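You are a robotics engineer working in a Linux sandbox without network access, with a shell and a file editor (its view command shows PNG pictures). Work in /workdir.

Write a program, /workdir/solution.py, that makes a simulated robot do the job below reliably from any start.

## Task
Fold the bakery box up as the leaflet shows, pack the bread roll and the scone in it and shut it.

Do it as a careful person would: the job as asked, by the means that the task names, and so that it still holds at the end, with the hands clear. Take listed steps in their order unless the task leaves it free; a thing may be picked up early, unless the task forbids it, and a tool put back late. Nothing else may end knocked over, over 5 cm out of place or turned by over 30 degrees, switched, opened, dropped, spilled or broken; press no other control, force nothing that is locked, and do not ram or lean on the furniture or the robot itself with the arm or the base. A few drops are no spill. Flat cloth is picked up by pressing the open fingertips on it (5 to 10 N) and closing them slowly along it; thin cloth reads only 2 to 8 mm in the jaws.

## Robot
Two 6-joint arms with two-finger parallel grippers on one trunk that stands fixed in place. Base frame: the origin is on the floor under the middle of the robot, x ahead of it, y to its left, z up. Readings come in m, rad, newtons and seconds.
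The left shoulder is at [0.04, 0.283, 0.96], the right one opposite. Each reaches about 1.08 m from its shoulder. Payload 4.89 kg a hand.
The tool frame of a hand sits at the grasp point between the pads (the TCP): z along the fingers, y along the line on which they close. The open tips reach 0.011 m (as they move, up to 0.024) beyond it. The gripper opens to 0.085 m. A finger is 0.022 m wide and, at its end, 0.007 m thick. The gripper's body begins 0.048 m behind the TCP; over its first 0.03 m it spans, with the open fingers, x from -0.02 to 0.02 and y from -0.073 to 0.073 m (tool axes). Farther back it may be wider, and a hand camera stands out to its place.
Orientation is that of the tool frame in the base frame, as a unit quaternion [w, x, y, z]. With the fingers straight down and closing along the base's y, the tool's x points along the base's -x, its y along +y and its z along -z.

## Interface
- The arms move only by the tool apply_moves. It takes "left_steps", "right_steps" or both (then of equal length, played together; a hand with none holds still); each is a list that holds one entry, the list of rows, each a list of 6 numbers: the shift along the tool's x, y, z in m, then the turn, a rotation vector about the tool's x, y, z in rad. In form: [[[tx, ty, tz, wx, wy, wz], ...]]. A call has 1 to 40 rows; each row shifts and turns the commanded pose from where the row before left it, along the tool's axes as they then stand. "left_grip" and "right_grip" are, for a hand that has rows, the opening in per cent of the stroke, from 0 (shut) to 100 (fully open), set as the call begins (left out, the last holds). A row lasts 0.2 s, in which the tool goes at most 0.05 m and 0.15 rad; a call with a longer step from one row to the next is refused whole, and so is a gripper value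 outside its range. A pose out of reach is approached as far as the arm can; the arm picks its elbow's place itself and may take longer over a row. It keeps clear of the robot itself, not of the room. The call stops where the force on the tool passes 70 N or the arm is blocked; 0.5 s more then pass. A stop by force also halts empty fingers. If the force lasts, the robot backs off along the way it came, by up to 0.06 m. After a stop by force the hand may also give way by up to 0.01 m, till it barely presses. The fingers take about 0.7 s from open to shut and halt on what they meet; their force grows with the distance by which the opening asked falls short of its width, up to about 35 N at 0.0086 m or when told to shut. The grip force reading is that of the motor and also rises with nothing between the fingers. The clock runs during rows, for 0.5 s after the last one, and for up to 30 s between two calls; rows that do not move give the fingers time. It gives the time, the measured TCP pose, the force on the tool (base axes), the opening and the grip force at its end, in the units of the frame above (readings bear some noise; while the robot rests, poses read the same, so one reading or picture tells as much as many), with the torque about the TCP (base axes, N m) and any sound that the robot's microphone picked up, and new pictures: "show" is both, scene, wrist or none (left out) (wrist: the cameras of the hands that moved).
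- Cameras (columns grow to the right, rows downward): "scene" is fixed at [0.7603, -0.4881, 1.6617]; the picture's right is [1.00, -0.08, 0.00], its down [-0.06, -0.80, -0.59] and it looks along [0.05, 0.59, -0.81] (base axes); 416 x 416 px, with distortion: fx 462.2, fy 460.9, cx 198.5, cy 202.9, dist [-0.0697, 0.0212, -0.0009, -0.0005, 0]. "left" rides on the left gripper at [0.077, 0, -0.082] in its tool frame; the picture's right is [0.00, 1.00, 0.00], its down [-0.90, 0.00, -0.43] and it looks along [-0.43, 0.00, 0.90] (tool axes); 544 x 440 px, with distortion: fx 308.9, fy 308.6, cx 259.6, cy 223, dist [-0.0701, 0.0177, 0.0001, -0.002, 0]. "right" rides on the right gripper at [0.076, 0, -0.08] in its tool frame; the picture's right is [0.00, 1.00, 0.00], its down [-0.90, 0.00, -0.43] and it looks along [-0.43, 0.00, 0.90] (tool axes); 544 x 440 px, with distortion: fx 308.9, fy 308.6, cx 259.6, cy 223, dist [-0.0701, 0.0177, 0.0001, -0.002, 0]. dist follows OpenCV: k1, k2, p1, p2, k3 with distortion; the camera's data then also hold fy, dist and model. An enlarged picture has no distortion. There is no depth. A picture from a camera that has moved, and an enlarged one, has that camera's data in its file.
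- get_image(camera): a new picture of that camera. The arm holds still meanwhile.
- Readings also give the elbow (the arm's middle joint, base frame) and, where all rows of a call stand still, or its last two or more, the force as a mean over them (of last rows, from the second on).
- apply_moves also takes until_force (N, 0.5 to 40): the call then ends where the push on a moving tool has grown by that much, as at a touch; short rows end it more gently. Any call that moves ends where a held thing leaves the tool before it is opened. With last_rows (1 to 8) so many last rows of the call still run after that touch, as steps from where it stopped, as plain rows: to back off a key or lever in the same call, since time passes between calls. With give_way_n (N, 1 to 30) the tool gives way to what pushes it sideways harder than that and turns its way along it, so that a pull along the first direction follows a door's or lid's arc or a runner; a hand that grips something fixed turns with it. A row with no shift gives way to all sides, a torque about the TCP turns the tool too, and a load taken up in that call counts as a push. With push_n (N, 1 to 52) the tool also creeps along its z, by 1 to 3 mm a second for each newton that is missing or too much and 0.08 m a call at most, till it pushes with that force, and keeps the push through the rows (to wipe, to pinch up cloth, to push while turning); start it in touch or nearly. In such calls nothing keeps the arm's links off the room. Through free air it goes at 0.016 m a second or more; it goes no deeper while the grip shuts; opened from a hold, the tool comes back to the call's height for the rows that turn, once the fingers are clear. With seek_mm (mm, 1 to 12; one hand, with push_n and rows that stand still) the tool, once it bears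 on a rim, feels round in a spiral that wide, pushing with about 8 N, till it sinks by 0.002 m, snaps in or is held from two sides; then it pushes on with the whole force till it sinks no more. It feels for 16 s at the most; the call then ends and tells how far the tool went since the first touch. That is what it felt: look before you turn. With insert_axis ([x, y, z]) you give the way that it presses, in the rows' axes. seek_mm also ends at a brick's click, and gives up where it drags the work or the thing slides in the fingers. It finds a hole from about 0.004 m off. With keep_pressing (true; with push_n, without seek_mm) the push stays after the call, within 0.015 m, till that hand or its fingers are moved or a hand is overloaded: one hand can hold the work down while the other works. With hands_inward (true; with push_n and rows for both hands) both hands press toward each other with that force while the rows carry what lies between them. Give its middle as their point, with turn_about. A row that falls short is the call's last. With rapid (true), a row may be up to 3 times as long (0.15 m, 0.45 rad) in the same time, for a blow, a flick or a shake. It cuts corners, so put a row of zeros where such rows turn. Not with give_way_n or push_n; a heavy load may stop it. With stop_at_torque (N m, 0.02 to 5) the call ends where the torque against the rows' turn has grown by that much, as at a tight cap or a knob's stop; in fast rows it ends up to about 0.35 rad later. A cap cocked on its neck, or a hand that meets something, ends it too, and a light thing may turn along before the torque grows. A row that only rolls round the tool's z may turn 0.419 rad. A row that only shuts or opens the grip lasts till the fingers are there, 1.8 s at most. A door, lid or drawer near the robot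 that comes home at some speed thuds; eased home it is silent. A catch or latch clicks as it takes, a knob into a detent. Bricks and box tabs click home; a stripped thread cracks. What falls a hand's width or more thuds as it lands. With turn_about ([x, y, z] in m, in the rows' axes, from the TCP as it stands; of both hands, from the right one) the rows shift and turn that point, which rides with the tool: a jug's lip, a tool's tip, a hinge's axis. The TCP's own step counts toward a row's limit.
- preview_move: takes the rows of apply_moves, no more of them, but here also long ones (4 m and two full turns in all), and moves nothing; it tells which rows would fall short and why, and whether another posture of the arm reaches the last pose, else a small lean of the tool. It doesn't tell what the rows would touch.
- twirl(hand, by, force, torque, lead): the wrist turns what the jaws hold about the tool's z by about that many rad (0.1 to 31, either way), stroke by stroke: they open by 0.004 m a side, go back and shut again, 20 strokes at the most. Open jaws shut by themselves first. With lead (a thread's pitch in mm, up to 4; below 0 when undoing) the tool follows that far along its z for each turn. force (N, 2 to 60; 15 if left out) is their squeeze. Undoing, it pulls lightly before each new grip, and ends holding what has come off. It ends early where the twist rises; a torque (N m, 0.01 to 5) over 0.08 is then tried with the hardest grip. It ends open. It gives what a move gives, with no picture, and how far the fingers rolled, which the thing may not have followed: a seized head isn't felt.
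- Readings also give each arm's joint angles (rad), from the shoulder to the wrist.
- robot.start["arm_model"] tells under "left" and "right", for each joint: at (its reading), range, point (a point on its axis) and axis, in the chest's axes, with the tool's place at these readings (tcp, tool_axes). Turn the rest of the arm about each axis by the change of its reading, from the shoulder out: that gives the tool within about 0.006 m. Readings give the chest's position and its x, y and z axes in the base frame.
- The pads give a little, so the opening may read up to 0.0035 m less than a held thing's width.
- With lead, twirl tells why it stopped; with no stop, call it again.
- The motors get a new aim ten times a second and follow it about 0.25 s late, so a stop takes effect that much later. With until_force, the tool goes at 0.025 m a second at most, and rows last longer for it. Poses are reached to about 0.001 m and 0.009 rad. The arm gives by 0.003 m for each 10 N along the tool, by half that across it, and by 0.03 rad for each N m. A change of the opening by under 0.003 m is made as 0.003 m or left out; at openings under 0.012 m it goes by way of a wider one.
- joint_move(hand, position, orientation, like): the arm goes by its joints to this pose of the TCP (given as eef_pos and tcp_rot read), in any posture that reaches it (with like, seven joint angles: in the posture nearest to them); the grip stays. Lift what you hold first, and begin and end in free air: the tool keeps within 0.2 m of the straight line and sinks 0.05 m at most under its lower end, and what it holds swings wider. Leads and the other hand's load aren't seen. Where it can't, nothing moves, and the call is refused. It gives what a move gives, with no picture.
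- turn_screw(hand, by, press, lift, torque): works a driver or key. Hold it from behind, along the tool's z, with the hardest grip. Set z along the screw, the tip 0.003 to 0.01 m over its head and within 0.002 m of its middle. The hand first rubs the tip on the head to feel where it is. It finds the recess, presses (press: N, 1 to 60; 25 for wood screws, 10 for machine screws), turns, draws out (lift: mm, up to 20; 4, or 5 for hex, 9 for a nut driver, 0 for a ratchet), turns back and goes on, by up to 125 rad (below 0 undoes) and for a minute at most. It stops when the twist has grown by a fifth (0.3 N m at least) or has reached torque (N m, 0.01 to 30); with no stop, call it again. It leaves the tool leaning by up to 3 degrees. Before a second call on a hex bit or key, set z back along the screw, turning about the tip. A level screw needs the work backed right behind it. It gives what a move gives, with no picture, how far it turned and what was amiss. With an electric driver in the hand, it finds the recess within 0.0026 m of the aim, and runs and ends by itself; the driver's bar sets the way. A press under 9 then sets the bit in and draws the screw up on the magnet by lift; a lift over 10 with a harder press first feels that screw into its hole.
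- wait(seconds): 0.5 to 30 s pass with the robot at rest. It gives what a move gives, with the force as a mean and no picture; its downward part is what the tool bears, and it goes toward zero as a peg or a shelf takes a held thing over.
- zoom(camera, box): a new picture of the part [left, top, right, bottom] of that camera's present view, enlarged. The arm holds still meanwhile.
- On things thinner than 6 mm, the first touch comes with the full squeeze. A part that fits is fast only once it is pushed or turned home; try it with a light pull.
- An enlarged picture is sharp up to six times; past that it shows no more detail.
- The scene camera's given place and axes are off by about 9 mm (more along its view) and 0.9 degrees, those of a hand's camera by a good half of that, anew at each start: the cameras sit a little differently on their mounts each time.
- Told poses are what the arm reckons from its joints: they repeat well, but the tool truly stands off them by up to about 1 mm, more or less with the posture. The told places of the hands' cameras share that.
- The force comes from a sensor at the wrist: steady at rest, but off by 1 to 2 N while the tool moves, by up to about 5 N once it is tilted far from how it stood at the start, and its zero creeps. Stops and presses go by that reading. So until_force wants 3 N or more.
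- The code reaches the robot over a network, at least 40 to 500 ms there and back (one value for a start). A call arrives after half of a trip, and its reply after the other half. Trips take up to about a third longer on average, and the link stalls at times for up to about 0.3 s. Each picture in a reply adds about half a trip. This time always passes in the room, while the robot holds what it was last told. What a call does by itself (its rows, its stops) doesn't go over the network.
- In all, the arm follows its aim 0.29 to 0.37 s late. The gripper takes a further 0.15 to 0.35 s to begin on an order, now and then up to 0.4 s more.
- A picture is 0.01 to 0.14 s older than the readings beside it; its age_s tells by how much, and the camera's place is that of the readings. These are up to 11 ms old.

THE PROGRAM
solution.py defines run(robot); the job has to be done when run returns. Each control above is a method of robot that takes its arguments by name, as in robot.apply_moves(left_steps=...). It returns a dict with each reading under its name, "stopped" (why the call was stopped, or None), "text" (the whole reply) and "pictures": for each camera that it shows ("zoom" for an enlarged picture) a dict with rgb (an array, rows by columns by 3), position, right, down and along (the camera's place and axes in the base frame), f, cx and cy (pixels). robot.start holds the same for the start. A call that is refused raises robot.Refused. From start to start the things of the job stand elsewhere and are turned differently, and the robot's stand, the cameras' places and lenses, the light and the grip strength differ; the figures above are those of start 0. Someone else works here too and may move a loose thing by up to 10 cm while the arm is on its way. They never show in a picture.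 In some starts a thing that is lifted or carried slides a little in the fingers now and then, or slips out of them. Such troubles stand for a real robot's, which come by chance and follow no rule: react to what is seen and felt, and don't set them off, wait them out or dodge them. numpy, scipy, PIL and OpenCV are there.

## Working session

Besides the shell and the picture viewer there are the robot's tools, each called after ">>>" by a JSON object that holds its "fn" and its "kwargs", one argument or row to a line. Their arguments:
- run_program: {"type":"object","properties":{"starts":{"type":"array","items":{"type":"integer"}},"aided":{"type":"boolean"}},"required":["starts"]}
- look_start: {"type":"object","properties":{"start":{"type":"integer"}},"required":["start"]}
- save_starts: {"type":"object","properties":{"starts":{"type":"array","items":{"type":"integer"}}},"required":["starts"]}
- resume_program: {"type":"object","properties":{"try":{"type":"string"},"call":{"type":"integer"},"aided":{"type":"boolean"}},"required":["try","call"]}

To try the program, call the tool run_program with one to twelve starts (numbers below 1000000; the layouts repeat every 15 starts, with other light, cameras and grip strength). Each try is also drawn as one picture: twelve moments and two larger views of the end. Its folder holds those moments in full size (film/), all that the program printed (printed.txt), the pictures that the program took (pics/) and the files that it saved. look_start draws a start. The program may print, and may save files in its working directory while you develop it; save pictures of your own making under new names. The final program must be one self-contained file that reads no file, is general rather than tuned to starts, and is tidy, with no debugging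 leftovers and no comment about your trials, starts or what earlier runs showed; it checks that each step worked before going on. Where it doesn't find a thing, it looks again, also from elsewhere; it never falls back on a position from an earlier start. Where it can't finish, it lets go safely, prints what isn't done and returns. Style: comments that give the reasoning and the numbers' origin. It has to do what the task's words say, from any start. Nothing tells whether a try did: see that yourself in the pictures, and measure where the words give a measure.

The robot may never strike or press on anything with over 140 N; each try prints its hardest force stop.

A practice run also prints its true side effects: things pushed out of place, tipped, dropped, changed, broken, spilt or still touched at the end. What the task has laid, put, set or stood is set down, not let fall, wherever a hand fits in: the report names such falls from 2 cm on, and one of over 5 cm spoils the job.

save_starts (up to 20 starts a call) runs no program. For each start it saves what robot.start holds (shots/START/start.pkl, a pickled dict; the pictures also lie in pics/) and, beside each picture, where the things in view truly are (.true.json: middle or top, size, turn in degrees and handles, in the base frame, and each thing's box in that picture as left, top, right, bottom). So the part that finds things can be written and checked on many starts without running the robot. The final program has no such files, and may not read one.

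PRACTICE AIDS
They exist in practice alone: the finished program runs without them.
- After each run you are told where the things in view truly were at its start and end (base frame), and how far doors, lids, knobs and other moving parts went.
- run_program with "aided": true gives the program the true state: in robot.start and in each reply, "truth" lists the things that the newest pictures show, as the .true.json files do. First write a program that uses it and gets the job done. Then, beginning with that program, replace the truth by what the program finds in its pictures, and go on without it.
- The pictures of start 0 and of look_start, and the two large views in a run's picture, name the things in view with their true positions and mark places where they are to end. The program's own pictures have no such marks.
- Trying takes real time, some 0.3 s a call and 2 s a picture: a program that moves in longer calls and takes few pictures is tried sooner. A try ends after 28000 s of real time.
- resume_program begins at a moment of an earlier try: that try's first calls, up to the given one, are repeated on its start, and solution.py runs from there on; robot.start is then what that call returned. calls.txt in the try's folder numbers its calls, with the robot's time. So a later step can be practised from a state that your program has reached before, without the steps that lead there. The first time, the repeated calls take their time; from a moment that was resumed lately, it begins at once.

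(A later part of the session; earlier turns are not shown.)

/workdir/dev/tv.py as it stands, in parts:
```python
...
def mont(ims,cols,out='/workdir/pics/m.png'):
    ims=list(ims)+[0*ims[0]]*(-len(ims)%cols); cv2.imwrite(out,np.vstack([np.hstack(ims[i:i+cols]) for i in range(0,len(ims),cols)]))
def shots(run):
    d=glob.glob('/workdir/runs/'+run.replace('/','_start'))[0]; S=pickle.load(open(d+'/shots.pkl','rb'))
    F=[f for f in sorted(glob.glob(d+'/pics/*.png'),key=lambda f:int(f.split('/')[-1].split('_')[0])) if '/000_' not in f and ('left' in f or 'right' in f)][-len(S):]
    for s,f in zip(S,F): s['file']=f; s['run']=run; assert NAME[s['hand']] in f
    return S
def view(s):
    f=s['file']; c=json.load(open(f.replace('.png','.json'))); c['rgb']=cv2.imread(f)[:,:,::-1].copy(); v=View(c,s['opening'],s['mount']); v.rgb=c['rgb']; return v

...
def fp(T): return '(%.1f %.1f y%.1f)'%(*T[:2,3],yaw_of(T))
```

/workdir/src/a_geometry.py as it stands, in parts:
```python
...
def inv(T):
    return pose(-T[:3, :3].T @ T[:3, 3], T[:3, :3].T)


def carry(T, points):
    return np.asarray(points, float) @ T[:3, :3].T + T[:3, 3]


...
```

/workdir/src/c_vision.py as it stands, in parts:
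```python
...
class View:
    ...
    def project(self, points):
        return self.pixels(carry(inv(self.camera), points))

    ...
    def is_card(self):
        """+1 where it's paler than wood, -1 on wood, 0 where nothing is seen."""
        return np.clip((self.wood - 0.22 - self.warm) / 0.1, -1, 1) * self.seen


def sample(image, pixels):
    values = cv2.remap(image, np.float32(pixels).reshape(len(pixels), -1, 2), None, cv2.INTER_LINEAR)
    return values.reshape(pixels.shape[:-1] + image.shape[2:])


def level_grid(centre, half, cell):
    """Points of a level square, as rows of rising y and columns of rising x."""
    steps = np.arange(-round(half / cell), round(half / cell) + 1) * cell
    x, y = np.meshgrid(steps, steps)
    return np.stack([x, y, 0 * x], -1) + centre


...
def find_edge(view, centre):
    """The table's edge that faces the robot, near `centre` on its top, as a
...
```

```bash
cd /workdir && cat src/c_vision.py; cat dev/tv.py
```

```text
# ----------------------------------------------------------------------- seeing

CAMERA = pose((77, 0, -82), axes((-0.43, 0, 0.9), Y))  # a hand's camera in its tool frame, as specified


def eye(target, distance, heading, slant):
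    """Tool pose whose camera sees `target` from `distance`, along a line that is
    `slant` off the vertical toward `heading`. The fingers hide the lower third
    of the picture, so the target is put 8 degrees above its middle."""
    sight = rot(Z, heading) @ rot(Y, -slant) @ -Z
    return pose(target - distance * sight, rot(Z, heading) @ rot(Y, -slant - 8) @ axes(-Z, Y)) @ inv(CAMERA)


class View:
    """A picture from a hand's camera. Colours are taken as logs of ratios, so
    that the light's strength drops out and its cast only shifts them. In
    `warm` (red/blue) card and floor lie about 0.45 below the table's wood; in
    `red` (red/green) a baked crust lies above everything else."""

    def __init__(self, picture, opening, mount):
        self.told = pose(np.array(picture['position']) * 1000, axes(picture['along'], np.array(picture['right'])))
        self.mount = mount
        self.K = np.array([[picture['f'], 0, picture['cx']], [0, picture['fy'], picture['cy']], [0, 0, 1]])
        self.dist = np.array(picture['dist'], float)
        r, g, b = cv2.split(np.log(cv2.GaussianBlur(picture['rgb'].astype(np.float32), (0, 0), 0.7) + 4))
        self.warm, self.red, self.light = r - b, r - g, (r + g + b) / 3
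        self.tone = cv2.merge([self.light, self.warm])
        fingers, end = np.zeros(r.shape, np.uint8), tip_length(opening)
        for side in (-1, 1):
            inner, outer = side * opening / 2, side * (opening / 2 + 13)
            for part in ([(x, y, z) for x in (-11, 11) for y in (inner, outer) for z in (end, end - 40)],
                         [(x, y, end - z) for x in (-20, 20) for y, z in ((inner, 38), (outer, 34), (inner / 2, 62),
                                                                          (side * 70, 48), (side * 70, 62))]):
                corners = self.pixels(carry(inv(CAMERA @ mount), part))
                cv2.fillConvexPoly(fingers, cv2.convexHull(corners.astype(np.int32)), 1)
        fingers[-10:] = 1  # the palm
        # The mount's error shifts the fingers by up to 25 pixels, but they are far darker than the rest.
        away = cv2.distanceTransform(1 - fingers, cv2.DIST_L2, 3)
        dark = (away < 28) & (self.light < np.percentile(self.light, 75) - 0.9)
        self.seen = cv2.erode(np.float32((away > 5) & ~dark), np.ones((7, 7)), borderValue=0)
        warm = self.warm[(self.seen > 0) & (self.light > 3.5)]
        self.wood = np.median(warm[warm > np.percentile(warm, 93) - 0.2])

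    @property
    def camera(self):
        return self.told @ self.mount

    def pixels(self, points):
        """Pixels of points given in the camera's frame."""
        x, y = np.moveaxis(np.clip(points[..., :2] / np.maximum(points[..., 2:], 1), -1.6, 1.6), -1, 0)
        k1, k2, p1, p2, k3 = self.dist
        r2 = x * x + y * y
        gain = 1 + r2 * (k1 + r2 * (k2 + r2 * k3))
        x, y = x * gain + 2 * p1 * x * y + p2 * (r2 + 2 * x * x), y * gain + p1 * (r2 + 2 * y * y) + 2 * p2 * x * y
        return np.stack([self.K[0, 0] * x + self.K[0, 2], self.K[1, 1] * y + self.K[1, 2]], -1)

    def project(self, points):
        return self.pixels(carry(inv(self.camera), points))

    def on_level(self, points, z):
        """Where points appear to lie on the level z."""
        origin = self.camera[:3, 3]
        return origin + (points - origin) * (z - origin[2]) / (points[..., 2:] - origin[2])

    def is_card(self):
        """+1 where it's paler than wood, -1 on wood, 0 where nothing is seen."""
        return np.clip((self.wood - 0.22 - self.warm) / 0.1, -1, 1) * self.seen


def sample(image, pixels):
    values = cv2.remap(image, np.float32(pixels).reshape(len(pixels), -1, 2), None, cv2.INTER_LINEAR)
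    return values.reshape(pixels.shape[:-1] + image.shape[2:])


def level_grid(centre, half, cell):
    """Points of a level square, as rows of rising y and columns of rising x."""
    steps = np.arange(-round(half / cell), round(half / cell) + 1) * cell
    x, y = np.meshgrid(steps, steps)
    return np.stack([x, y, 0 * x], -1) + centre


def search_card(views, angles, guess, reach, turns):
    """Coarse search, within `reach` of the pose `guess` and for these turns of
    it, for card just inside the box's silhouette and wood just outside it.
    Returns a score (1 for a whole silhouette) and the pose."""
    cell, half = 4, 320
    centre, place = guess[:3, 3], folded(angles)
    maps = [sample(view.is_card(), view.project(level_grid(centre, half + reach, cell))) for view in views]
    best = (-1, guess)
    for turn in turns:
        box, score = guess @ pose(R=rot(Z, turn)), 0
        for view, seen in zip(views, maps):
            mask = np.zeros((2 * half // cell + 1,) * 2, np.float32)
            for name, outline in OUTLINE.items():
                corners = view.on_level(carry(box @ place[name], outline), centre[2]) - centre
                cv2.fillPoly(mask, [np.int32((corners[:, :2] + half) / cell * 8)], 1, shift=3)
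            band = mask - cv2.GaussianBlur(mask, (0, 0), 12 / cell)
            score = score + cv2.matchTemplate(seen, band / np.abs(band).sum(), cv2.TM_CCORR) / len(views)
        _, peak, _, at = cv2.minMaxLoc(score)
        if peak > best[0]:
            best = (peak, shift(box, *(np.array(at) - round(reach / cell)) * cell))
    return best


def rim_points(spacing=5):
    """Per panel: points along its outline, the outline's direction there, and
    whether they lie on the crease that it hangs by."""
    points = {}
    for name, outline in OUTLINE.items():
        rows = []
        for a, b in zip(outline, np.roll(outline, -1, 0)):
            count = int(np.linalg.norm(b - a) / spacing)
            rows += [(a + (b - a) * (k + 0.5) / count, unit(b - a)) for k in range(count)]
        spots, along = np.array(rows).transpose(1, 0, 2)
        parent, point, axis, _ = PANELS[name]
        on_crease = np.linalg.norm(np.cross(spots - point, axis), axis=1) < 0.1 if parent else np.zeros(len(spots), bool)
        points[name] = spots, along, on_crease
    return points


RIM = rim_points()


def rim(box, angles, ahead=0):
    place = folded(angles)
    return np.concatenate([carry(box @ place[name], spots + ahead * along) for name, (spots, along, _) in RIM.items()])


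def panel_map():
    """The flat blank as a picture of panel numbers, a pixel to the mm, with its origin at (260, 260)."""
    numbers = np.zeros((520, 520), np.uint8)
    for number, outline in enumerate(OUTLINE.values(), 1):
        cv2.fillPoly(numbers, [np.int32((outline[:, :2] + 260) * 8)], number, shift=3)
    return numbers


PANEL_MAP = panel_map()


def contour(view, box, angles):
    """The rim points at which the view has card in front of something farther
    off, or a sharp crease: their numbers, their pixels, the edge's normals in
    the picture, and their weights, which add up to the length drawn."""
    points, ahead, origin = rim(box, angles), rim(box, angles, 1), view.camera[:3, 3]
    across = np.cross(points - origin, ahead - points)
    across *= 2.5 / np.linalg.norm(across, axis=1, keepdims=True)
    rays = np.stack([points, points - across, points + across]) - origin
    first = np.full(rays.shape[:2], np.inf)
    for number, place in enumerate(folded(angles).values(), 1):
        flat = inv(box @ place)
        start, ways = carry(flat, origin), rays @ flat[:3, :3].T
        shares = np.clip(-start[2] / (ways[..., 2] + 1e-9), 0, 9)
        x, y = np.moveaxis(np.int32(np.clip(start[:2] + shares[..., None] * ways[..., :2] + 260.5, 0, 519)), -1, 0)
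        first = np.where((PANEL_MAP[y, x] == number) & (shares > 0), np.minimum(first, shares), first)
    beyond = (first - 1) * np.linalg.norm(rays[0], axis=1)
    pixels = view.project(points)
    normals = (view.project(ahead) - pixels)[:, ::-1] * (1, -1)
    length = np.linalg.norm(normals, axis=1)
    crease = np.concatenate([on_crease & (angles.get(name, 0) > 35) for name, (_, _, on_crease) in RIM.items()])
    # An edge that points at the camera says nothing.
    index = np.flatnonzero((beyond[0] > -3) & (crease | (beyond[1:].max(0) > 10)) & (length > 0.25 * length.mean())
                           & (sample(view.seen, pixels) > 0.99))
    pixels = pixels[index]
    weights = 1 / np.exp(-cdist(pixels, pixels, 'sqeuclidean') / 24).sum(1)
    return index, pixels, normals[index] / length[index, None], weights


def contrast(view, pixels, normals, offsets):
    """The change of lightness and warmth between successive offsets along the normals."""
    probes = pixels[..., None, :] + np.asarray(offsets)[:, None] * normals[:, None]
    return np.linalg.norm(np.diff(sample(view.tone, probes), axis=-2), axis=-1)


def evidence(view, pixels, normals, weights):
    """Points for the contour where the picture has an edge (0.1 is grain, 0.25 a
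    clear edge), less points where it has none."""
    strength = np.clip((contrast(view, pixels, normals, (-2, 0, 2)).sum(-1) - 0.1) / 0.15, 0, 1)
    return ((strength - 0.4) * sample(view.seen, pixels)) @ weights


def find_steps(view, pixels, normals, span):
    """Along each normal, how far off the edge lies, and whether there is one."""
    offsets = np.arange(-span - 2, span + 2.1, 0.5)
    change = contrast(view, pixels, normals, offsets)
    offsets = offsets[1:] - 0.25
    change *= sample(view.seen, pixels[:, None] + offsets[:, None] * normals[:, None]) > 0.99
    step = cv2.blur(change, (5, 1)) * 5
    best = (np.sqrt(step) * (1 - 0.3 * (offsets / span) ** 2) * (np.abs(offsets) < span)).argmax(1)
    weight = change ** 2 * (np.abs(offsets - offsets[best, None]) < 2.1) + 1e-12
    return weight @ offsets / weight.sum(1), step[np.arange(len(best)), best] > 0.13


WIDE_SPANS = (16, 9, 5, 3, 2)  # pixels searched round after round, from a start that may be 15 mm off


def fit(views, model, scales, spans=WIDE_SPANS[2:]):
    """Adjust the parameters of `model`, which gives (box pose, crease angles)
    and may set the cameras' mounts, till the contour lies on the pictures'
    edges. The parameters start at 0 and are expected within about `scales`."""
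    x = np.zeros(len(scales))
    for span in spans:
        matches = []
        for view in views:
            index, pixels, normals, _ = contour(view, *model(x))
            if len(index):
                offsets, found = find_steps(view, pixels, normals, span)
                matches.append((view, index[found], normals[found], (pixels + offsets[:, None] * normals)[found]))

        def misses(x):
            points = rim(*model(x))
            off = [((view.project(points[index]) - edge) * normals).sum(1) for view, index, normals, edge in matches]
            # Points that were matched with some other edge are to count little.
            return np.concatenate([x / scales] + [miss / (1 + (4 * miss / span) ** 2) ** 0.4 for miss in off])

        x = least_squares(misses, x, x_scale=scales, max_nfev=10).x
    return model(x)


def support(view, box, angles):
    index, *edges = contour(view, box, angles)
    return evidence(view, *edges) if len(index) else 0


def borne_out(view, box, angles):
    """The share of the contour that the picture bears out."""
    return support(view, box, angles) / max(contour(view, box, angles)[3].sum(), 50) + 0.4


def likely_poses(view, box, angles):
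    """Starts for a fit: `box` itself, and the three poses within 30 mm and 9 degrees that suit
    the picture best. One start is too few, for a wall's top, its foot and the table's edge
    run side by side and are easily taken for each other."""
    index, _, normals, weights = contour(view, box, angles)
    if len(index) < 20:
        return [box]
    points, moves = rim(np.eye(4), angles)[index], level_grid(0, 30, 3).reshape(-1, 3)
    turned = [box @ pose(R=rot(Z, turn)) for turn in np.arange(-9, 9.1, 1.5)]
    scores = np.array([evidence(view, view.project(carry(T, points) + moves[:, None]), normals, weights)
                       for T in turned])
    poses = [box]
    for _ in range(3):
        turn, move = np.unravel_index(scores.argmax(), scores.shape)
        poses.append(shift(turned[turn], *moves[move]))
        scores[:, np.linalg.norm(moves - moves[move], axis=1) < 5] = -np.inf
    return poses


def read_box(view, box, angles, moved, fixed):
    """The box's pose and crease angles, from a view and what they are expected to be, and the
    share of the contour that is then borne out. The creases in `moved` may stand at any angle,
    those in `fixed` at no other, and the rest within some degrees."""
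    expected, angles = angles, dict(angles)
    free = [name for name in PANELS if name in angles and name not in fixed]

    def model(x):
        return box @ flat_pose(x[0], x[1], 0, x[2]), {**angles, **{
            name: angles[name] + turn for name, turn in zip(free, x[3:])}}

    for _ in range(2):
        for name in [name for name in free if name in moved]:
            angles[name] = max(np.r_[angles[name], -30:120:2.5], key=lambda angle: support(
                view, box, {**angles, name: angle}) - min(abs(angle - expected[name]), 30) / 15)
        box, angles = fit([view], model, np.array([5, 5, 2] + [3] * len(free)))
    return box, angles, borne_out(view, box, angles)


def find_edge(view, centre):
    """The table's edge that faces the robot, near `centre` on its top, as a
    pose with X along it to the right and Y into the table; None if too little
    of it shows. The camera has to be over the table, lest it see the apron."""
    grid = level_grid(centre, 450, 3)
    pixels = view.project(grid)
    seen = cv2.erode(sample(view.seen, pixels), np.ones((7, 7))) > 0.99
    slope = np.stack(np.gradient(cv2.GaussianBlur(-sample(view.is_card(), pixels), (0, 0), 1))[::-1], -1)
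    steep = seen & (np.linalg.norm(slope, axis=2) > 0.2)
    points, slope = grid[steep][:, :2] - centre[:2], slope[steep]
    best = (0, 0, 0)
    for angle in np.arange(-75, 75):  # each step onto wood votes for the lines through it
        normal = rot(Z, angle)[:2, 0]
        votes, bounds = np.histogram(points @ normal, np.arange(-450, 60, 6), weights=slope @ normal)
        best = max(best, (votes.max(), angle, bounds[votes.argmax()] + 3))
    edge = pose(centre, rot(Z, best[1] - 90)) @ pose(best[2] * Y)
    along = np.arange(-450, 450, 4.0)
    for span in (8, 3):
        line = carry(edge, along[:, None] * X)
        pixels = view.project(line)
        across = view.project(line + edge[:3, 1]) - pixels
        scale = np.linalg.norm(across, axis=1)
        offsets, found = find_steps(view, pixels, across / scale[:, None], span)
        if found.sum() < 30:
            return None
        offsets = (offsets / scale)[found]
        line_fit = least_squares(lambda p: p[0] + p[1] * along[found] / 300 - offsets, [0, 0], loss='cauchy')
        edge = edge @ flat_pose(0, line_fit.x[0], 0, line_fit.x[1] / 300 / DEG)
    return edge if np.sum(np.abs(line_fit.fun) < 1.5) >= 30 else None


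def table_ends(views, edge):
    """How far the wood is seen to reach to the left and right along the edge."""
    along = np.arange(-1200, 1200, 10.0)
    strip = carry(edge, np.stack(np.broadcast_arrays(along[:, None], np.arange(20, 200, 10.0), 0), -1))
    wood = np.max([(sample(view.is_card(), view.project(strip)) < -0.5).mean(1) for view in views], 0)
    reached = np.r_[0, along[wood > 0.5]]
    return reached.min(), reached.max()


def find_pastries(view, centre, reach):
    """The round patches of crust within `reach` of `centre`, best first, as they appear on
    that point's level. The pastries are 50 to 60 mm across, and at least 0.06 redder than
    what lies round them. A little of the lightness is added, since the wood's grain is red
    only where it is dark."""
    cell, crust = 2, view.red + 0.08 * view.light
    grid = level_grid(centre, reach + 44, cell)
    pixels = view.project(grid)
    seen = sample(view.seen, pixels)
    colour = seen * sample(crust, pixels)
    x, y, _ = np.moveaxis(level_grid(0, 44, cell), -1, 0)
    radius, hour = np.hypot(x, y), np.arctan2(y, x) // (30 * DEG) % 12

    def mean(patch, least):
        patch = np.float32(patch) / patch.sum()
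        part = cv2.filter2D(seen, -1, patch, borderType=cv2.BORDER_CONSTANT)
        return np.where(part > least, cv2.filter2D(colour, -1, patch) / np.maximum(part, least), -9)

    middle = mean(radius <= 22, 0.9)
    ring = np.array([mean((abs(radius - 35.5) < 5) & (hour == k), 0.5) for k in range(12)])
    # A streak of grain goes on at two opposite sides, a corner of bare table over a third of
    # the ring. The other pastry covers a quarter of it at the most.
    around = np.maximum((ring[:6] + ring[6:]).max(0) / 2, np.sort(ring, 0)[-4])
    wood = np.median(crust[view.is_card() < -0.5])
    score = (middle - around) * (middle > wood + 0.03) * (np.median(ring, 0) > -1)
    score[np.linalg.norm(grid - centre, axis=2) > reach] = 0
    found = []
    while score.max() > 0.04:
        near = np.linalg.norm(grid - grid[np.unravel_index(score.argmax(), score.shape)], axis=2)
        found.append(grid[(near < 12) & (score > 0.85 * score.max())].mean(0))
        score[near < 42] = 0
    return found
import sys,glob,json,time,pickle
exec(''.join(open('/workdir/src/'+f).read() for f in ('a_geometry.py','b_robot.py','c_vision.py')))
np.set_printoptions(precision=2,suppress=True,linewidth=200)
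def load(f,opening=85):
    c=json.load(open(f.replace('.png','.json'))); c['rgb']=cv2.imread(f)[:,:,::-1].copy(); v=View(c,opening,np.eye(4)); v.rgb=c['rgb']; return v
def truth(s):
    for f in glob.glob(f'/workdir/shots/{s%15}/pics/*.true.json'):
        for t in json.load(open(f))['things']:
            if t['name']=='bakery box': return flat_pose(t['centre'][0]*1000,t['centre'][1]*1000,740,t['yaw'])
def overlay(v,box,angles,k=1):
    im=v.rgb[:,:,::-1].copy(); im[v.seen<1]=im[v.seen<1]//2+np.uint8([60,0,0]); im=cv2.resize(im,None,fx=k,fy=k)
    i,p,n,_=contour(v,box,angles)
    for q in p: cv2.circle(im,tuple(np.int32(((q+0.5)*k-0.5)*8)),6,(0,0,255),-1,cv2.LINE_AA,3)
    return im
def mont(ims,cols,out='/workdir/pics/m.png'):
    ims=list(ims)+[0*ims[0]]*(-len(ims)%cols); cv2.imwrite(out,np.vstack([np.hstack(ims[i:i+cols]) for i in range(0,len(ims),cols)]))
def shots(run):
    d=glob.glob('/workdir/runs/'+run.replace('/','_start'))[0]; S=pickle.load(open(d+'/shots.pkl','rb'))
    F=[f for f in sorted(glob.glob(d+'/pics/*.png'),key=lambda f:int(f.split('/')[-1].split('_')[0])) if '/000_' not in f and ('left' in f or 'right' in f)][-len(S):]
    for s,f in zip(S,F): s['file']=f; s['run']=run; assert NAME[s['hand']] in f
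    return S
def view(s):
    f=s['file']; c=json.load(open(f.replace('.png','.json'))); c['rgb']=cv2.imread(f)[:,:,::-1].copy(); v=View(c,s['opening'],s['mount']); v.rgb=c['rgb']; return v

def short(k): return {'front':'F','back':'B'}.get(k,k) if isinstance(k,str) else 'lr'[k[1]>0]+{'front ear':'fe','back ear':'be','outer':'o','top':'t','inner':'i','wing':'w'}[k[0]]
def fp(T): return '(%.1f %.1f y%.1f)'%(*T[:2,3],yaw_of(T))
```

```bash
cd /workdir && cat > /tmp/u1.py <<'E'
exec(open('/workdir/dev/tv.py').read())
S=shots('057/162')
print(S[0].keys())
ims=[]
for s in S[:18]:
    v=view(s); im=v.rgb[:,:,::-1].copy(); cv2.putText(im,s['file'].split('/')[-1],(5,25),0,0.8,(0,0,255),2); ims.append(cv2.resize(im,None,fx=0.62,fy=0.62))
mont(ims,6)
E
python3 /tmp/u1.py; head -c 2500 runs/057_start162/trace.txt; cat shots/12/pics/000_scene.true.json | head -c 2000
```

```text
dict_keys(['n', 'hand', 'step', 'stack', 'opening', 'mount', 'box', 'angles', 'edge', 'tool', 'true_box', 'true_angles', 'pastries', 'fresh', 'truth', 'file', 'run'])
===== 0 find the blank and the pastries 
1 1  attempt:807>survey:65>look:41 L[-101 112 339] F[0.2 -0.5 0.1] w85.3/0.1 |  (-81.0 -28.0 23.0 y-72.0) 693 -409 768; 679 -315 768;
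2 3  attempt:807>survey:65>look:41 L[-23 230 390] F[-0.2 -0.2 0.6] w85.3/0.0 | 
3 5  attempt:807>survey:65>look:42 L[-23 230 390] F[-0.1 -0.1 0.5] w85.3/0.0 | 
4 5 PIC survey:65>look:43>picture:33 | 
5 7  attempt:807>survey:65>look:41 R[-235 -377 339] F[0.2 0.1 -0.3] w85.3/0.1 | 
6 9  attempt:807>survey:65>look:41 R[-23 -230 390] F[0.2 0.2 0.1] w85.3/0.1 | 
7 11  attempt:807>survey:65>look:42 R[-23 -230 389] F[0.3 0.0 0.1] w85.3/0.1 | 
8 11 PIC survey:65>look:43>picture:33 | 
9 15  survey:74>find_table:84>park:56 R[299 -181 239] F[0.4 0.5 0.1] w85.3/0.1 |  (4.9 -2.8 -2.0 y-0.0) cpu2
10 18  survey:74>find_table:85>look:41 L[0 174 293] F[-0.3 0.1 0.2] w85.3/0.1 | 
11 21  survey:74>find_table:85>look:42 L[0 173 292] F[-0.2 0.0 0.3] w85.3/0.0 | 
12 21 PIC find_table:85>look:43>picture:33 | 
13 24  survey:75>search_pastries:104>park:56 L[-348 30 239] F[0.5 -0.2 0.4] w85.3/0.0 | 
14 27  survey:75>search_pastries:105>look:41 R[274 83 280] F[-0.2 0.2 -0.2] w85.3/0.1 | 
15 29  survey:75>search_pastries:105>look:42 R[274 83 280] F[-0.1 -0.1 -0.2] w85.3/0.0 | 
16 29 PIC search_pastries:105>look:43>picture:33 | 
17 32  survey:75>search_pastries:104>park:56 R[223 -156 240] F[0.4 0.3 0.3] w85.3/0.1 | 
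18 34  survey:75>search_pastries:105>look:41 L[-329 253 341] F[-0.4 0.2 0.4] w85.3/0.0 | 
19 36  survey:75>search_pastries:105>look:42 L[-329 253 341] F[-0.3 0.2 0.2] w85.3/0.1 | 
20 36 PIC search_pastries:105>look:43>picture:33 | 
21 39  survey:75>search_pastries:104>park:56 L[-348 30 239] F[0.3 0.0 0.1] w85.3/0.1 | 
22 42  survey:75>search_pastries:105>look:41 R[201 280 308] F[0.1 0.1 -0.4] w85.3/0.1 | 
23 44  survey:75>search_pastries:105>look:42 R[202 280 308] F[0.4 -0.2 -0.1] w85.3/0.0 | 
24 44 PIC search_pastries:105>look:43>picture:33 | 
25 48  survey:75>search_pastries:104>park:56 R[222 -156 239] F[-0.1 0.3 0.5] w85.3/0.0 | 
26 51  survey:75>search_pastries:105>look:41 L[-198 333 328] F[0.6 0.1 -0.6] w85.3/0.0 | 
27 53  survey:75>search_pastries:105>look:42 L[-198 333 328] F[0.7 -0.3 -0.4] w85.3/0.0 | 
28 53 PIC search_pastries:105>look:43>picture:33 | 
29 56  survey:75>search_pastries:104>park:56 L[-348 30 239] F[-0.3 0.2 0.2] w85.3/0.0 | 
30 58  survey:75>search_pastries:105>look:41 R[151 132 341] F[0.5 0.7 -0.2] w85.3/0.0 | 
31 60  survey:75>search_pastries:105>look:42 R[151 132 341] F[0.6 {"time_s": 0.0, "things": [{"name": "bakery box", "centre": [0.569, -0.028, 0.741], "size": [0.161, 0.102, 0.002], "yaw": -72.0, "tilt": 0, "foot_top_z": [0.74, 0.742], "box": [128, 221, 198, 262]}, {"name": "bread roll", "centre": [0.693, -0.409, 0.768], "size": [0.057, 0.057, 0.036], "yaw": 99.0, "tilt": 0, "foot_top_z": [0.75, 0.786], "box": [304, 275, 329, 299]}, {"name": "bakery box inside", "top": [0.573, -0.027, 0.742], "size": [0.122, 0.076], "yaw": -72.0}, {"name": "scone", "centre": [0.679, -0.315, 0.768], "size": [0.052, 0.053, 0.037], "yaw": 99.0, "tilt": 0, "foot_top_z": [0.75, 0.787]}, {"name": "bakery box left outer wall", "centre": [0.535, 0.074, 0.741], "moves":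 "turns", "axis": [0.95, 0.31, 0.0], "pivot": [0.544, 0.048, 0.741], "now": -0.0, "shut_open": [90.0, 0.0], "box": [109, 216, 145, 250]}, {"name": "bakery box left wall top", "centre": [0.526, 0.102, 0.741], "moves": "turns", "axis": [0.95, 0.31, 0.0], "pivot": [0.527, 0.1, 0.741], "now": -0.0, "shut_open": [90.0, 0.0], "box": [109, 217, 127, 243]}, {"name": "bakery box left back ear", "centre": [0.61, 0.091, 0.741], "handles": [[0.601, 0.106, 0.741]], "moves": "turns", "axis": [0.95, 0.31, 0.0], "pivot": [0.619, 0.071, 0.741], "now": 0.0, "shut_open": [90.0, 0.0], "box": [131, 207, 153, 221]}, {"name": "bakery box left inner wall", "centre": [0.517, 0.129, 0.741], "handles": [[0.511, 0.147, 0.741]], "moves": "turns", "axis": [0.95, 0.31, 0.0], "pivot": [0.525, 0.104, 0.741], "now": -0.0, "shut_open": [90.0, 0.0], "box": [92, 213, 125, 242]}, {"name": "bakery box left front ear", "centre": [0.465, 0.043, 0.741], "handles": [[0.463, 0.06, 0.741]], "moves": "turns", "axis": [0.95, 0.31, 0.0], "pivot": [0.47, 0.022, 0.741], "now": -0.0, "shut_open": [90.0, 0.0], "box": [106, 246, 128, 265]}, {"name": "bakery box back wall", "centre": [0.643, -0.004, 0.741], "moves": "turns", "axis": [0.31, -0.95, 0.0], "pivot": [0.618, -0.012, 0.741], "now": -0.0, "shut_open": [90.0, 0.0], "box": [145, 208, 205,
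```

View /workdir/pics/m.png

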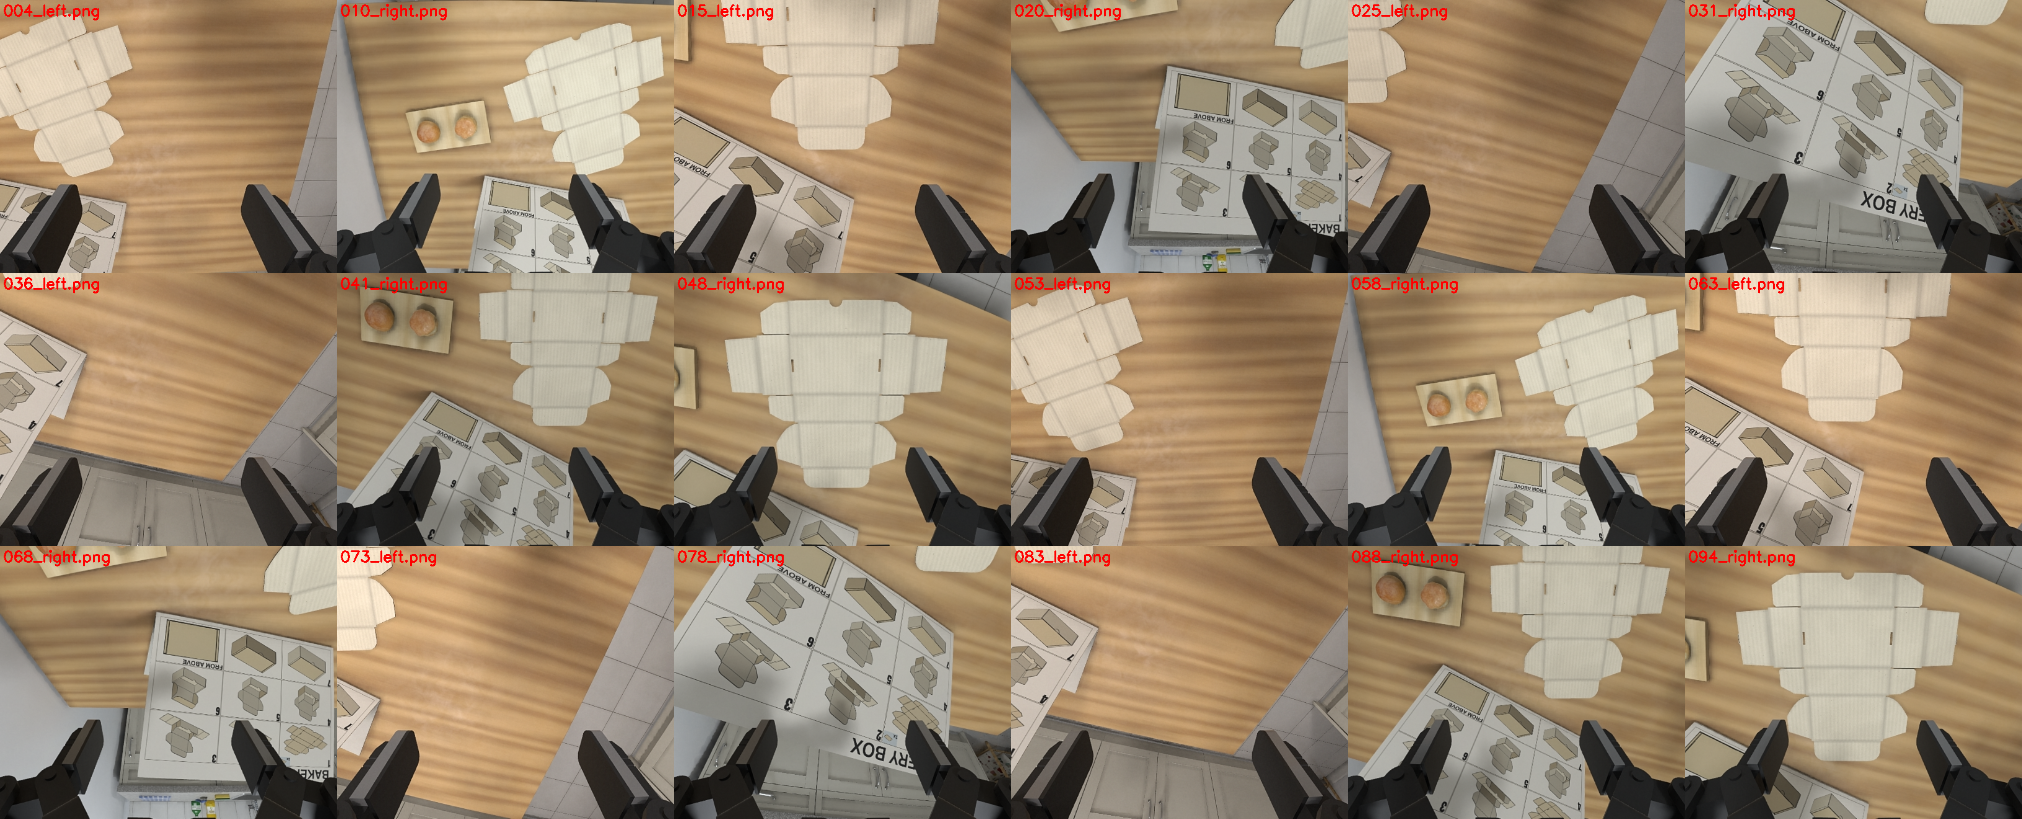

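```bash
cd /workdir && cat > /tmp/u2.py <<'E'
exec(open('/workdir/dev/tv.py').read())
S=shots('057/162')
for s in S[:24]:
    e=s['edge']; print(s['file'].split('/')[-1], s['stack'], fp(s['box']), round(s['box'][2,3]), None if e is None else fp(e))
for i in (0,1,2,9,10,11,18,19,20):
    v=view(S[i]); c=S[i+ (2-i%9 if i%9<2 else 0)]['box'][:3,3]; e=find_edge(v,c); print(i, None if e is None else fp(e))
E
python3 /tmp/u2.py
```

```text
004_left.png ['look', 'survey', 'attempt', '<genexpr>', 'work'] (650.0 0.0 y0.0) 717 None
010_right.png ['look', 'survey', 'attempt', '<genexpr>', 'work'] (650.0 0.0 y0.0) 717 None
015_left.png ['look', 'find_table', 'survey', 'attempt', '<genexpr>', 'work'] (570.2 -22.4 y-72.0) 742 None
020_right.png ['look', 'search_pastries', 'survey', 'attempt', '<genexpr>', 'work'] (570.2 -22.4 y-72.0) 742 (608.9 -9.9 y-72.2)
025_left.png ['look', 'search_pastries', 'survey', 'attempt', '<genexpr>', 'work'] (570.2 -22.4 y-72.0) 742 (608.9 -9.9 y-72.2)
031_right.png ['look', 'search_pastries', 'survey', 'attempt', '<genexpr>', 'work'] (570.2 -22.4 y-72.0) 742 (608.9 -9.9 y-72.2)
036_left.png ['look', 'search_pastries', 'survey', 'attempt', '<genexpr>', 'work'] (570.2 -22.4 y-72.0) 742 (608.9 -9.9 y-72.2)
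041_right.png ['look', 'search_pastries', 'survey', 'attempt', '<genexpr>', 'work'] (570.2 -22.4 y-72.0) 742 (608.9 -9.9 y-72.2)
048_right.png ['look', 'look_at_box', 'check', 'take_stock', 'attempt', '<genexpr>', 'work'] (570.2 -22.4 y-72.0) 742 (608.9 -9.9 y-72.2)
053_left.png ['look', 'survey', 'attempt', '<genexpr>', 'work'] (650.0 0.0 y0.0) 709 (608.9 -9.9 y-72.2)
058_right.png ['look', 'survey', 'attempt', '<genexpr>', 'work'] (650.0 0.0 y0.0) 709 (608.9 -9.9 y-72.2)
063_left.png ['look', 'find_table', 'survey', 'attempt', '<genexpr>', 'work'] (570.4 -22.6 y-72.0) 742 (608.9 -9.9 y-72.2)
068_right.png ['look', 'search_pastries', 'survey', 'attempt', '<genexpr>', 'work'] (570.4 -22.6 y-72.0) 742 (608.7 -10.1 y-72.3)
073_left.png ['look', 'search_pastries', 'survey', 'attempt', '<genexpr>', 'work'] (570.4 -22.6 y-72.0) 742 (608.7 -10.1 y-72.3)
078_right.png ['look', 'search_pastries', 'survey', 'attempt', '<genexpr>', 'work'] (570.4 -22.6 y-72.0) 742 (608.7 -10.1 y-72.3)
083_left.png ['look', 'search_pastries', 'survey', 'attempt', '<genexpr>', 'work'] (570.4 -22.6 y-72.0) 742 (608.7 -10.1 y-72.3)
088_right.png ['look', 'search_pastries', 'survey', 'attempt', '<genexpr>', 'work'] (570.4 -22.6 y-72.0) 742 (608.7 -10.1 y-72.3)
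094_right.png ['look', 'look_at_box', 'check', 'take_stock', 'attempt', '<genexpr>', 'work'] (570.4 -22.6 y-72.0) 742 (608.7 -10.1 y-72.3)
099_left.png ['look', 'survey', 'attempt', '<genexpr>', 'work'] (650.0 0.0 y0.0) 708 (608.7 -10.1 y-72.3)
104_right.png ['look', 'survey', 'attempt', '<genexpr>', 'work'] (650.0 0.0 y0.0) 708 (608.7 -10.1 y-72.3)
109_right.png ['look', 'find_table', 'survey', 'attempt', '<genexpr>', 'work'] (570.1 -22.6 y-71.9) 742 (608.7 -10.1 y-72.3)
112_right.png ['look', 'search_pastries', 'survey', 'attempt', '<genexpr>', 'work'] (570.1 -22.6 y-71.9) 742 (402.3 -22.6 y-90.1)
130_right.png ['look', 'look_at_box', 'check', 'bring_to', 'set_up', 'attempt', '<genexpr>', 'work'] (464.3 2.6 y-90.1) 740 (402.3 -22.6 y-90.1)
135_left.png ['look', 'look_at_box', 'calibrate', 'set_up', 'attempt', '<genexpr>', 'work'] (466.6 -2.4 y-90.4) 740 (402.3 -22.6 y-90.1)
0 None
1 (615.9 -7.6 y-72.1)
2 (608.9 -9.9 y-72.2)
9 None
10 (618.4 -6.0 y-71.2)
11 (608.7 -10.1 y-72.3)
18 None
19 None
20 (402.3 -22.6 y-90.1)
```

```bash
cd /workdir && cat > /tmp/u3.py <<'E'
exec(open('/workdir/dev/tv.py').read())
EDGE={0:(45,458),4:(45,498),5:(0,500),9:(0,650)}
for k in (1,2,3,6,13): EDGE[k]=(0,550)
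for k in (7,8): EDGE[k]=(0,600)
for k in (10,11,12,14): EDGE[k]=(0,400)
def stats(view,centre,edge):
    grid=level_grid(centre,450,3); px=view.project(grid)
    wood=grid[sample(view.is_card(),px)<-0.5]
    d=carry(inv(edge),wood)[:,1]
    return np.sum((d<-12)&(d>-90)), np.sum((d>12)&(d<90))
for d in sorted(glob.glob('/workdir/runs/05[047]_start*')):
    run=d.split('/')[-1].replace('_start','/'); S=shots(run); L=int(run.split('/')[1])%15
    out=[]
    for i,s in enumerate(S):
        if 'survey' in s['stack'] and 'search_pastries' not in s['stack']:
            j=next(k for k in range(i,len(S)) if 'find_table' in S[k]['stack'])
            c=S[j]['box'][:3,3]; v=view(s); e=find_edge(v,c)
            if e is None: out.append('None'); continue
            n=e[:3,1]; a=np.degrees(np.arctan2(n[1],n[0])); dist=n@e[:3,3]
            ok=abs(abs(a)-EDGE[L][0])<3 and abs(dist-EDGE[L][1])<25
            out.append('%s(%.0f,%.0f)%s'%('' if ok else 'BAD',a,dist,'%d/%d'%stats(v,c,e)))
    print(run,L,' '.join(out))
E
python3 /tmp/u3.py
```

```text
050/121 1 (0,548)0/3923 (0,542)0/4037 (-0,549)0/4381
050/123 3 (-0,554)0/4786 (0,558)0/5641 (0,560)0/5446
050/124 4 (45,491)0/3567 BAD(47,449)1011/5008 (45,495)0/4344
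050/125 5 (-0,505)0/3894 (0,507)0/4748 (0,507)0/4525
050/126 6 (0,547)0/3412 (0,554)0/4723 (0,554)0/4461
050/128 8 (-0,604)0/3727 (-0,594)0/4496 (-0,596)0/4191
050/129 9 (0,641)0/3733 (-1,648)0/5721 (-0,652)0/4697
050/130 10 (0,402)0/3847 (0,396)0/3954 (0,400)0/4324
050/132 12 (0,407)0/4536 (-0,411)0/5372 (-0,410)0/5257
050/133 13 BAD(0,499)0/4771 BAD(0,497)0/5573 BAD(0,497)0/5722
054/135 0 (45,455)0/5079 (45,436)561/6211 (45,461)0/4742
054/136 1 (-0,548)0/3843 (0,552)0/3919 (-0,550)0/4338
054/137 2 (-0,545)0/3405 (1,558)0/4080 (1,560)0/3993
054/138 3 (-0,553)0/4473 (0,551)0/5380 (0,552)0/5483
054/139 4 (45,498)0/3902 BAD(45,471)1050/5454 (45,499)0/4272
054/140 5 (0,513)0/3973 (-0,500)0/4841 (-0,498)0/4477
054/141 6 (0,547)0/3629 (-0,555)0/5282 (-0,555)0/4480
054/142 7 (-0,599)0/5380 (1,593)0/4313 (-0,602)0/4897
054/144 9 (-0,644)0/3637 (-0,645)0/5731 (-0,649)0/4601
054/145 10 None BAD(6,591)2211/3499 None (-0,395)0/4337
054/146 11 (-0,407)0/4238 (0,411)0/5142 (0,410)0/5145
054/149 14 None (-0,400)0/3919 (0,390)0/4225
057/150 0 (45,443)0/4480 BAD(45,433)801/5711 (45,443)0/4731
057/151 1 (-0,547)0/4078 (-1,557)0/4131 (-0,549)0/4386
057/152 2 (0,549)0/3475 (0,548)0/4004 (0,550)0/3887
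057/153 3 (0,552)0/4729 (-0,547)0/5710 (-0,548)0/5494
057/154 4 (45,493)0/3904 (45,484)989/5110 (45,493)0/4290
057/155 5 (-0,502)0/3847 (0,505)0/4575 (0,505)0/4541
057/156 6 (-0,541)0/3406 (0,558)0/4662 (0,559)0/4494
057/158 8 (0,598)0/3708 (-0,604)0/4569 (-0,604)0/4263
057/159 9 (-0,644)0/3440 (0,644)0/5225 (0,652)0/4586
057/161 11 None None (0,402)14/4933
057/162 12 None BAD(18,584)2098/3783 BAD(18,577)1804/3954 None BAD(19,583)2014/3638 BAD(18,577)1747/3942 None None (-0,402)0/5076
057/163 13 BAD(0,502)0/5103 BAD(-0,500)0/5880 BAD(-0,499)0/5727
```

```bash
cd /workdir && grep -n "=====" runs/057_start161/trace.txt | head -12; python3 tools/tr.py 057/161 100 175 | cut -c1-230
```

```text
1:===== 0 find the blank and the pastries 
21:===== 1 draw the blank to the table's edge 
75:===== 2 fold the back wall up 
105:===== 3 fold the front wall up 
125:===== 4 fold the right ears in 
162:===== 5 fold the left ears in 
199:===== 4 fold the right ears in 
220:===== 6 lock the left side wall 
270:===== 7 lock the right side wall 
301:===== 8 slide the box back onto the table 
314:===== 9 pack one pastry 
357:===== 10 pack the other pastry 
102  look_at_box:48>look:41 L[-42 21 89] w50.0/0.1 | B82 (0.6 0.5 y0.5)   STOP let go
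  # locate True q0.89 err (-1.5 0.2 0.4 y-0.1)
===== 4 fold the right ears in
107  hold_side:366>press:318 L[-78 6 87] w30.4/0.0 |  (1.5 -0.2 y0.1)   
108  hold_side:366>press:318 L[-78 6 22] |     
109  hold_side:366>press:319 L[-78 6 2] F-2,-3,24 |     
110  fold_ears:475>ease_front:371 R[45 -34 87] w0.0/34.0 |     
111  fold_ears:475>ease_front:371 R[45 -35 44] |     
112  fold_ears:475>ease_front:372 R[45 -42 44] F-1,-2,0 | F74    
113  fold_ears:478>ear:382 R[45 -43 98] |     
114  fold_ears:478>ear:382 R[142 88 101] F-1,-2,-2 |     
115  fold_ears:478>ear:382 R[142 88 15] |     
116  fold_ears:478>ear:383 R[112 69 15] F-1,-1,-2 | rbe5    
117  ear:384>swing:312 R[56 32 20] F0,-2,-2 | B74 rbe152    
118 wait fold_ears:478>ear:385 |     
119  ear:386>swing:312 R[103 31 21] F-1,-2,-2 | B71 rbe.    
120  fold_ears:478>ear:388 R[142 20 77] F-1,-1,-2 |     
121  fold_ears:478>ear:382 R[143 20 100] F-1,-2,-2 |     
122  fold_ears:478>ear:382 R[107 -82 98] F-1,-1,-2 |     
123  fold_ears:478>ear:382 R[107 -82 12] |  (1.5 0.8 y0.1)   
124  fold_ears:478>ear:383 R[108 -66 12] F-1,-3,-2 | F80 rfe.    
125  ear:384>swing:312 L[-82 8 2] F-14,4,23 w31.6/8.4 R[65 -31 24] F25,-7,4 | B72 F92 rfe94 (-18.5 -0.3 y-3.9)   
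126 wait fold_ears:478>ear:385 R[64 -31 23] F22,-7,3 |  (-19.5 -0.3 y-3.9)   
127  ear:386>swing:312 L[-81 8 1] F-10,4,20 R[102 -35 20] F-1,-1,-2 | rfe. (-20.5 1.7 y-2.9)   
128  fold_ears:478>ear:388 R[125 -52 84] F-1,-1,-2 |  (-19.5 1.7 y-1.9)   
129  attempt:807>fold_ears:479 L[-78 6 72] w29.3/0.1 |  (-18.5 0.7 y-1.9)   STOP let go
130  attempt:807>fold_ears:479 L[-79 5 86] |     
  # locate True q0.94 err (0.4 -0.5 0.4 y0.1)
137  look_at_box:48>look:41 R[47 -25 262] |  (-0.4 0.5 y-0.1)   
  # locate True q0.85 err (-0.2 -0.3 0.4 y0.2)
===== 5 fold the left ears in
140  hold_side:366>press:318 R[78 5 87] w30.4/0.1 |  (0.2 0.3 y-0.2)   
141  hold_side:366>press:318 R[78 6 23] |     
142  hold_side:366>press:319 R[77 6 2] F2,-4,21 w22.0/1.3 |     
143  fold_ears:475>ease_front:371 L[-45 -34 88] F1,2,0 w0.0/34.0 R[78 6 1] F0,-3,19 w29.5/2.8 |     
144  fold_ears:475>ease_front:371 L[-45 -35 45] F1,2,0 | F91 rfe77    
145  fold_ears:475>ease_front:372 L[-45 -42 44] F1,2,-1 | F74 rfe54    
146  fold_ears:478>ear:382 L[-45 -43 99] |     
147  fold_ears:478>ear:382 L[-142 90 102] F1,2,0 |     
148  fold_ears:478>ear:382 L[-142 90 11] F1,2,-1 |     
149  fold_ears:478>ear:383 L[-112 70 12] F1,3,-1 | B79 lbe7    
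150  ear:384>swing:312 L[-57 33 22] F1,2,-1 | B74 lbe149    
151 wait fold_ears:478>ear:385 | lbe148    
152  ear:386>swing:312 L[-102 32 22] F1,2,-1 | B71 lbe87    
153  fold_ears:478>ear:388 L[-143 19 78] F1,2,-1 |     
154  fold_ears:478>ear:382 L[-143 18 101] F1,2,-1 |     
155  fold_ears:478>ear:382 L[-108 -83 99] |     
156  fold_ears:478>ear:382 L[-107 -84 13] |     
157  fold_ears:478>ear:383 L[-107 -66 14] | F77 lfe-3    
158  ear:384>swing:312 L[-58 -31 23] F0,2,0 | lfe155    
159 wait fold_ears:478>ear:385 |     
160  ear:386>swing:312 L[-103 -35 21] | F76 lfe.    
161  fold_ears:478>ear:388 L[-125 -52 85] |     
162  attempt:807>fold_ears:479 R[78 5 72] w31.2/0.1 |     STOP let go
163  attempt:807>fold_ears:479 R[78 6 87] |     
  # locate True q0.89 err (-0.4 0.1 0.4 y0.1) lid-20/-17
170  look_at_box:48>look:41 L[-47 -27 263] |  (0.4 -0.1 y-0.1)   
  # locate True q0.92 err (-0.3 -0.1 0.4 y0.0) lid-22/-17
===== 4 fold the right ears in
173  hold_side:366>press:318 L[-78 4 87] w30.4/0.0 |  (0.3 0.1 y-0.0)   
174  hold_side:366>press:318 L[-79 5 23] |     
175  hold_side:366>press:319 L[-78 5 2] F0,-2,20 w33.6/3.4 |     
```

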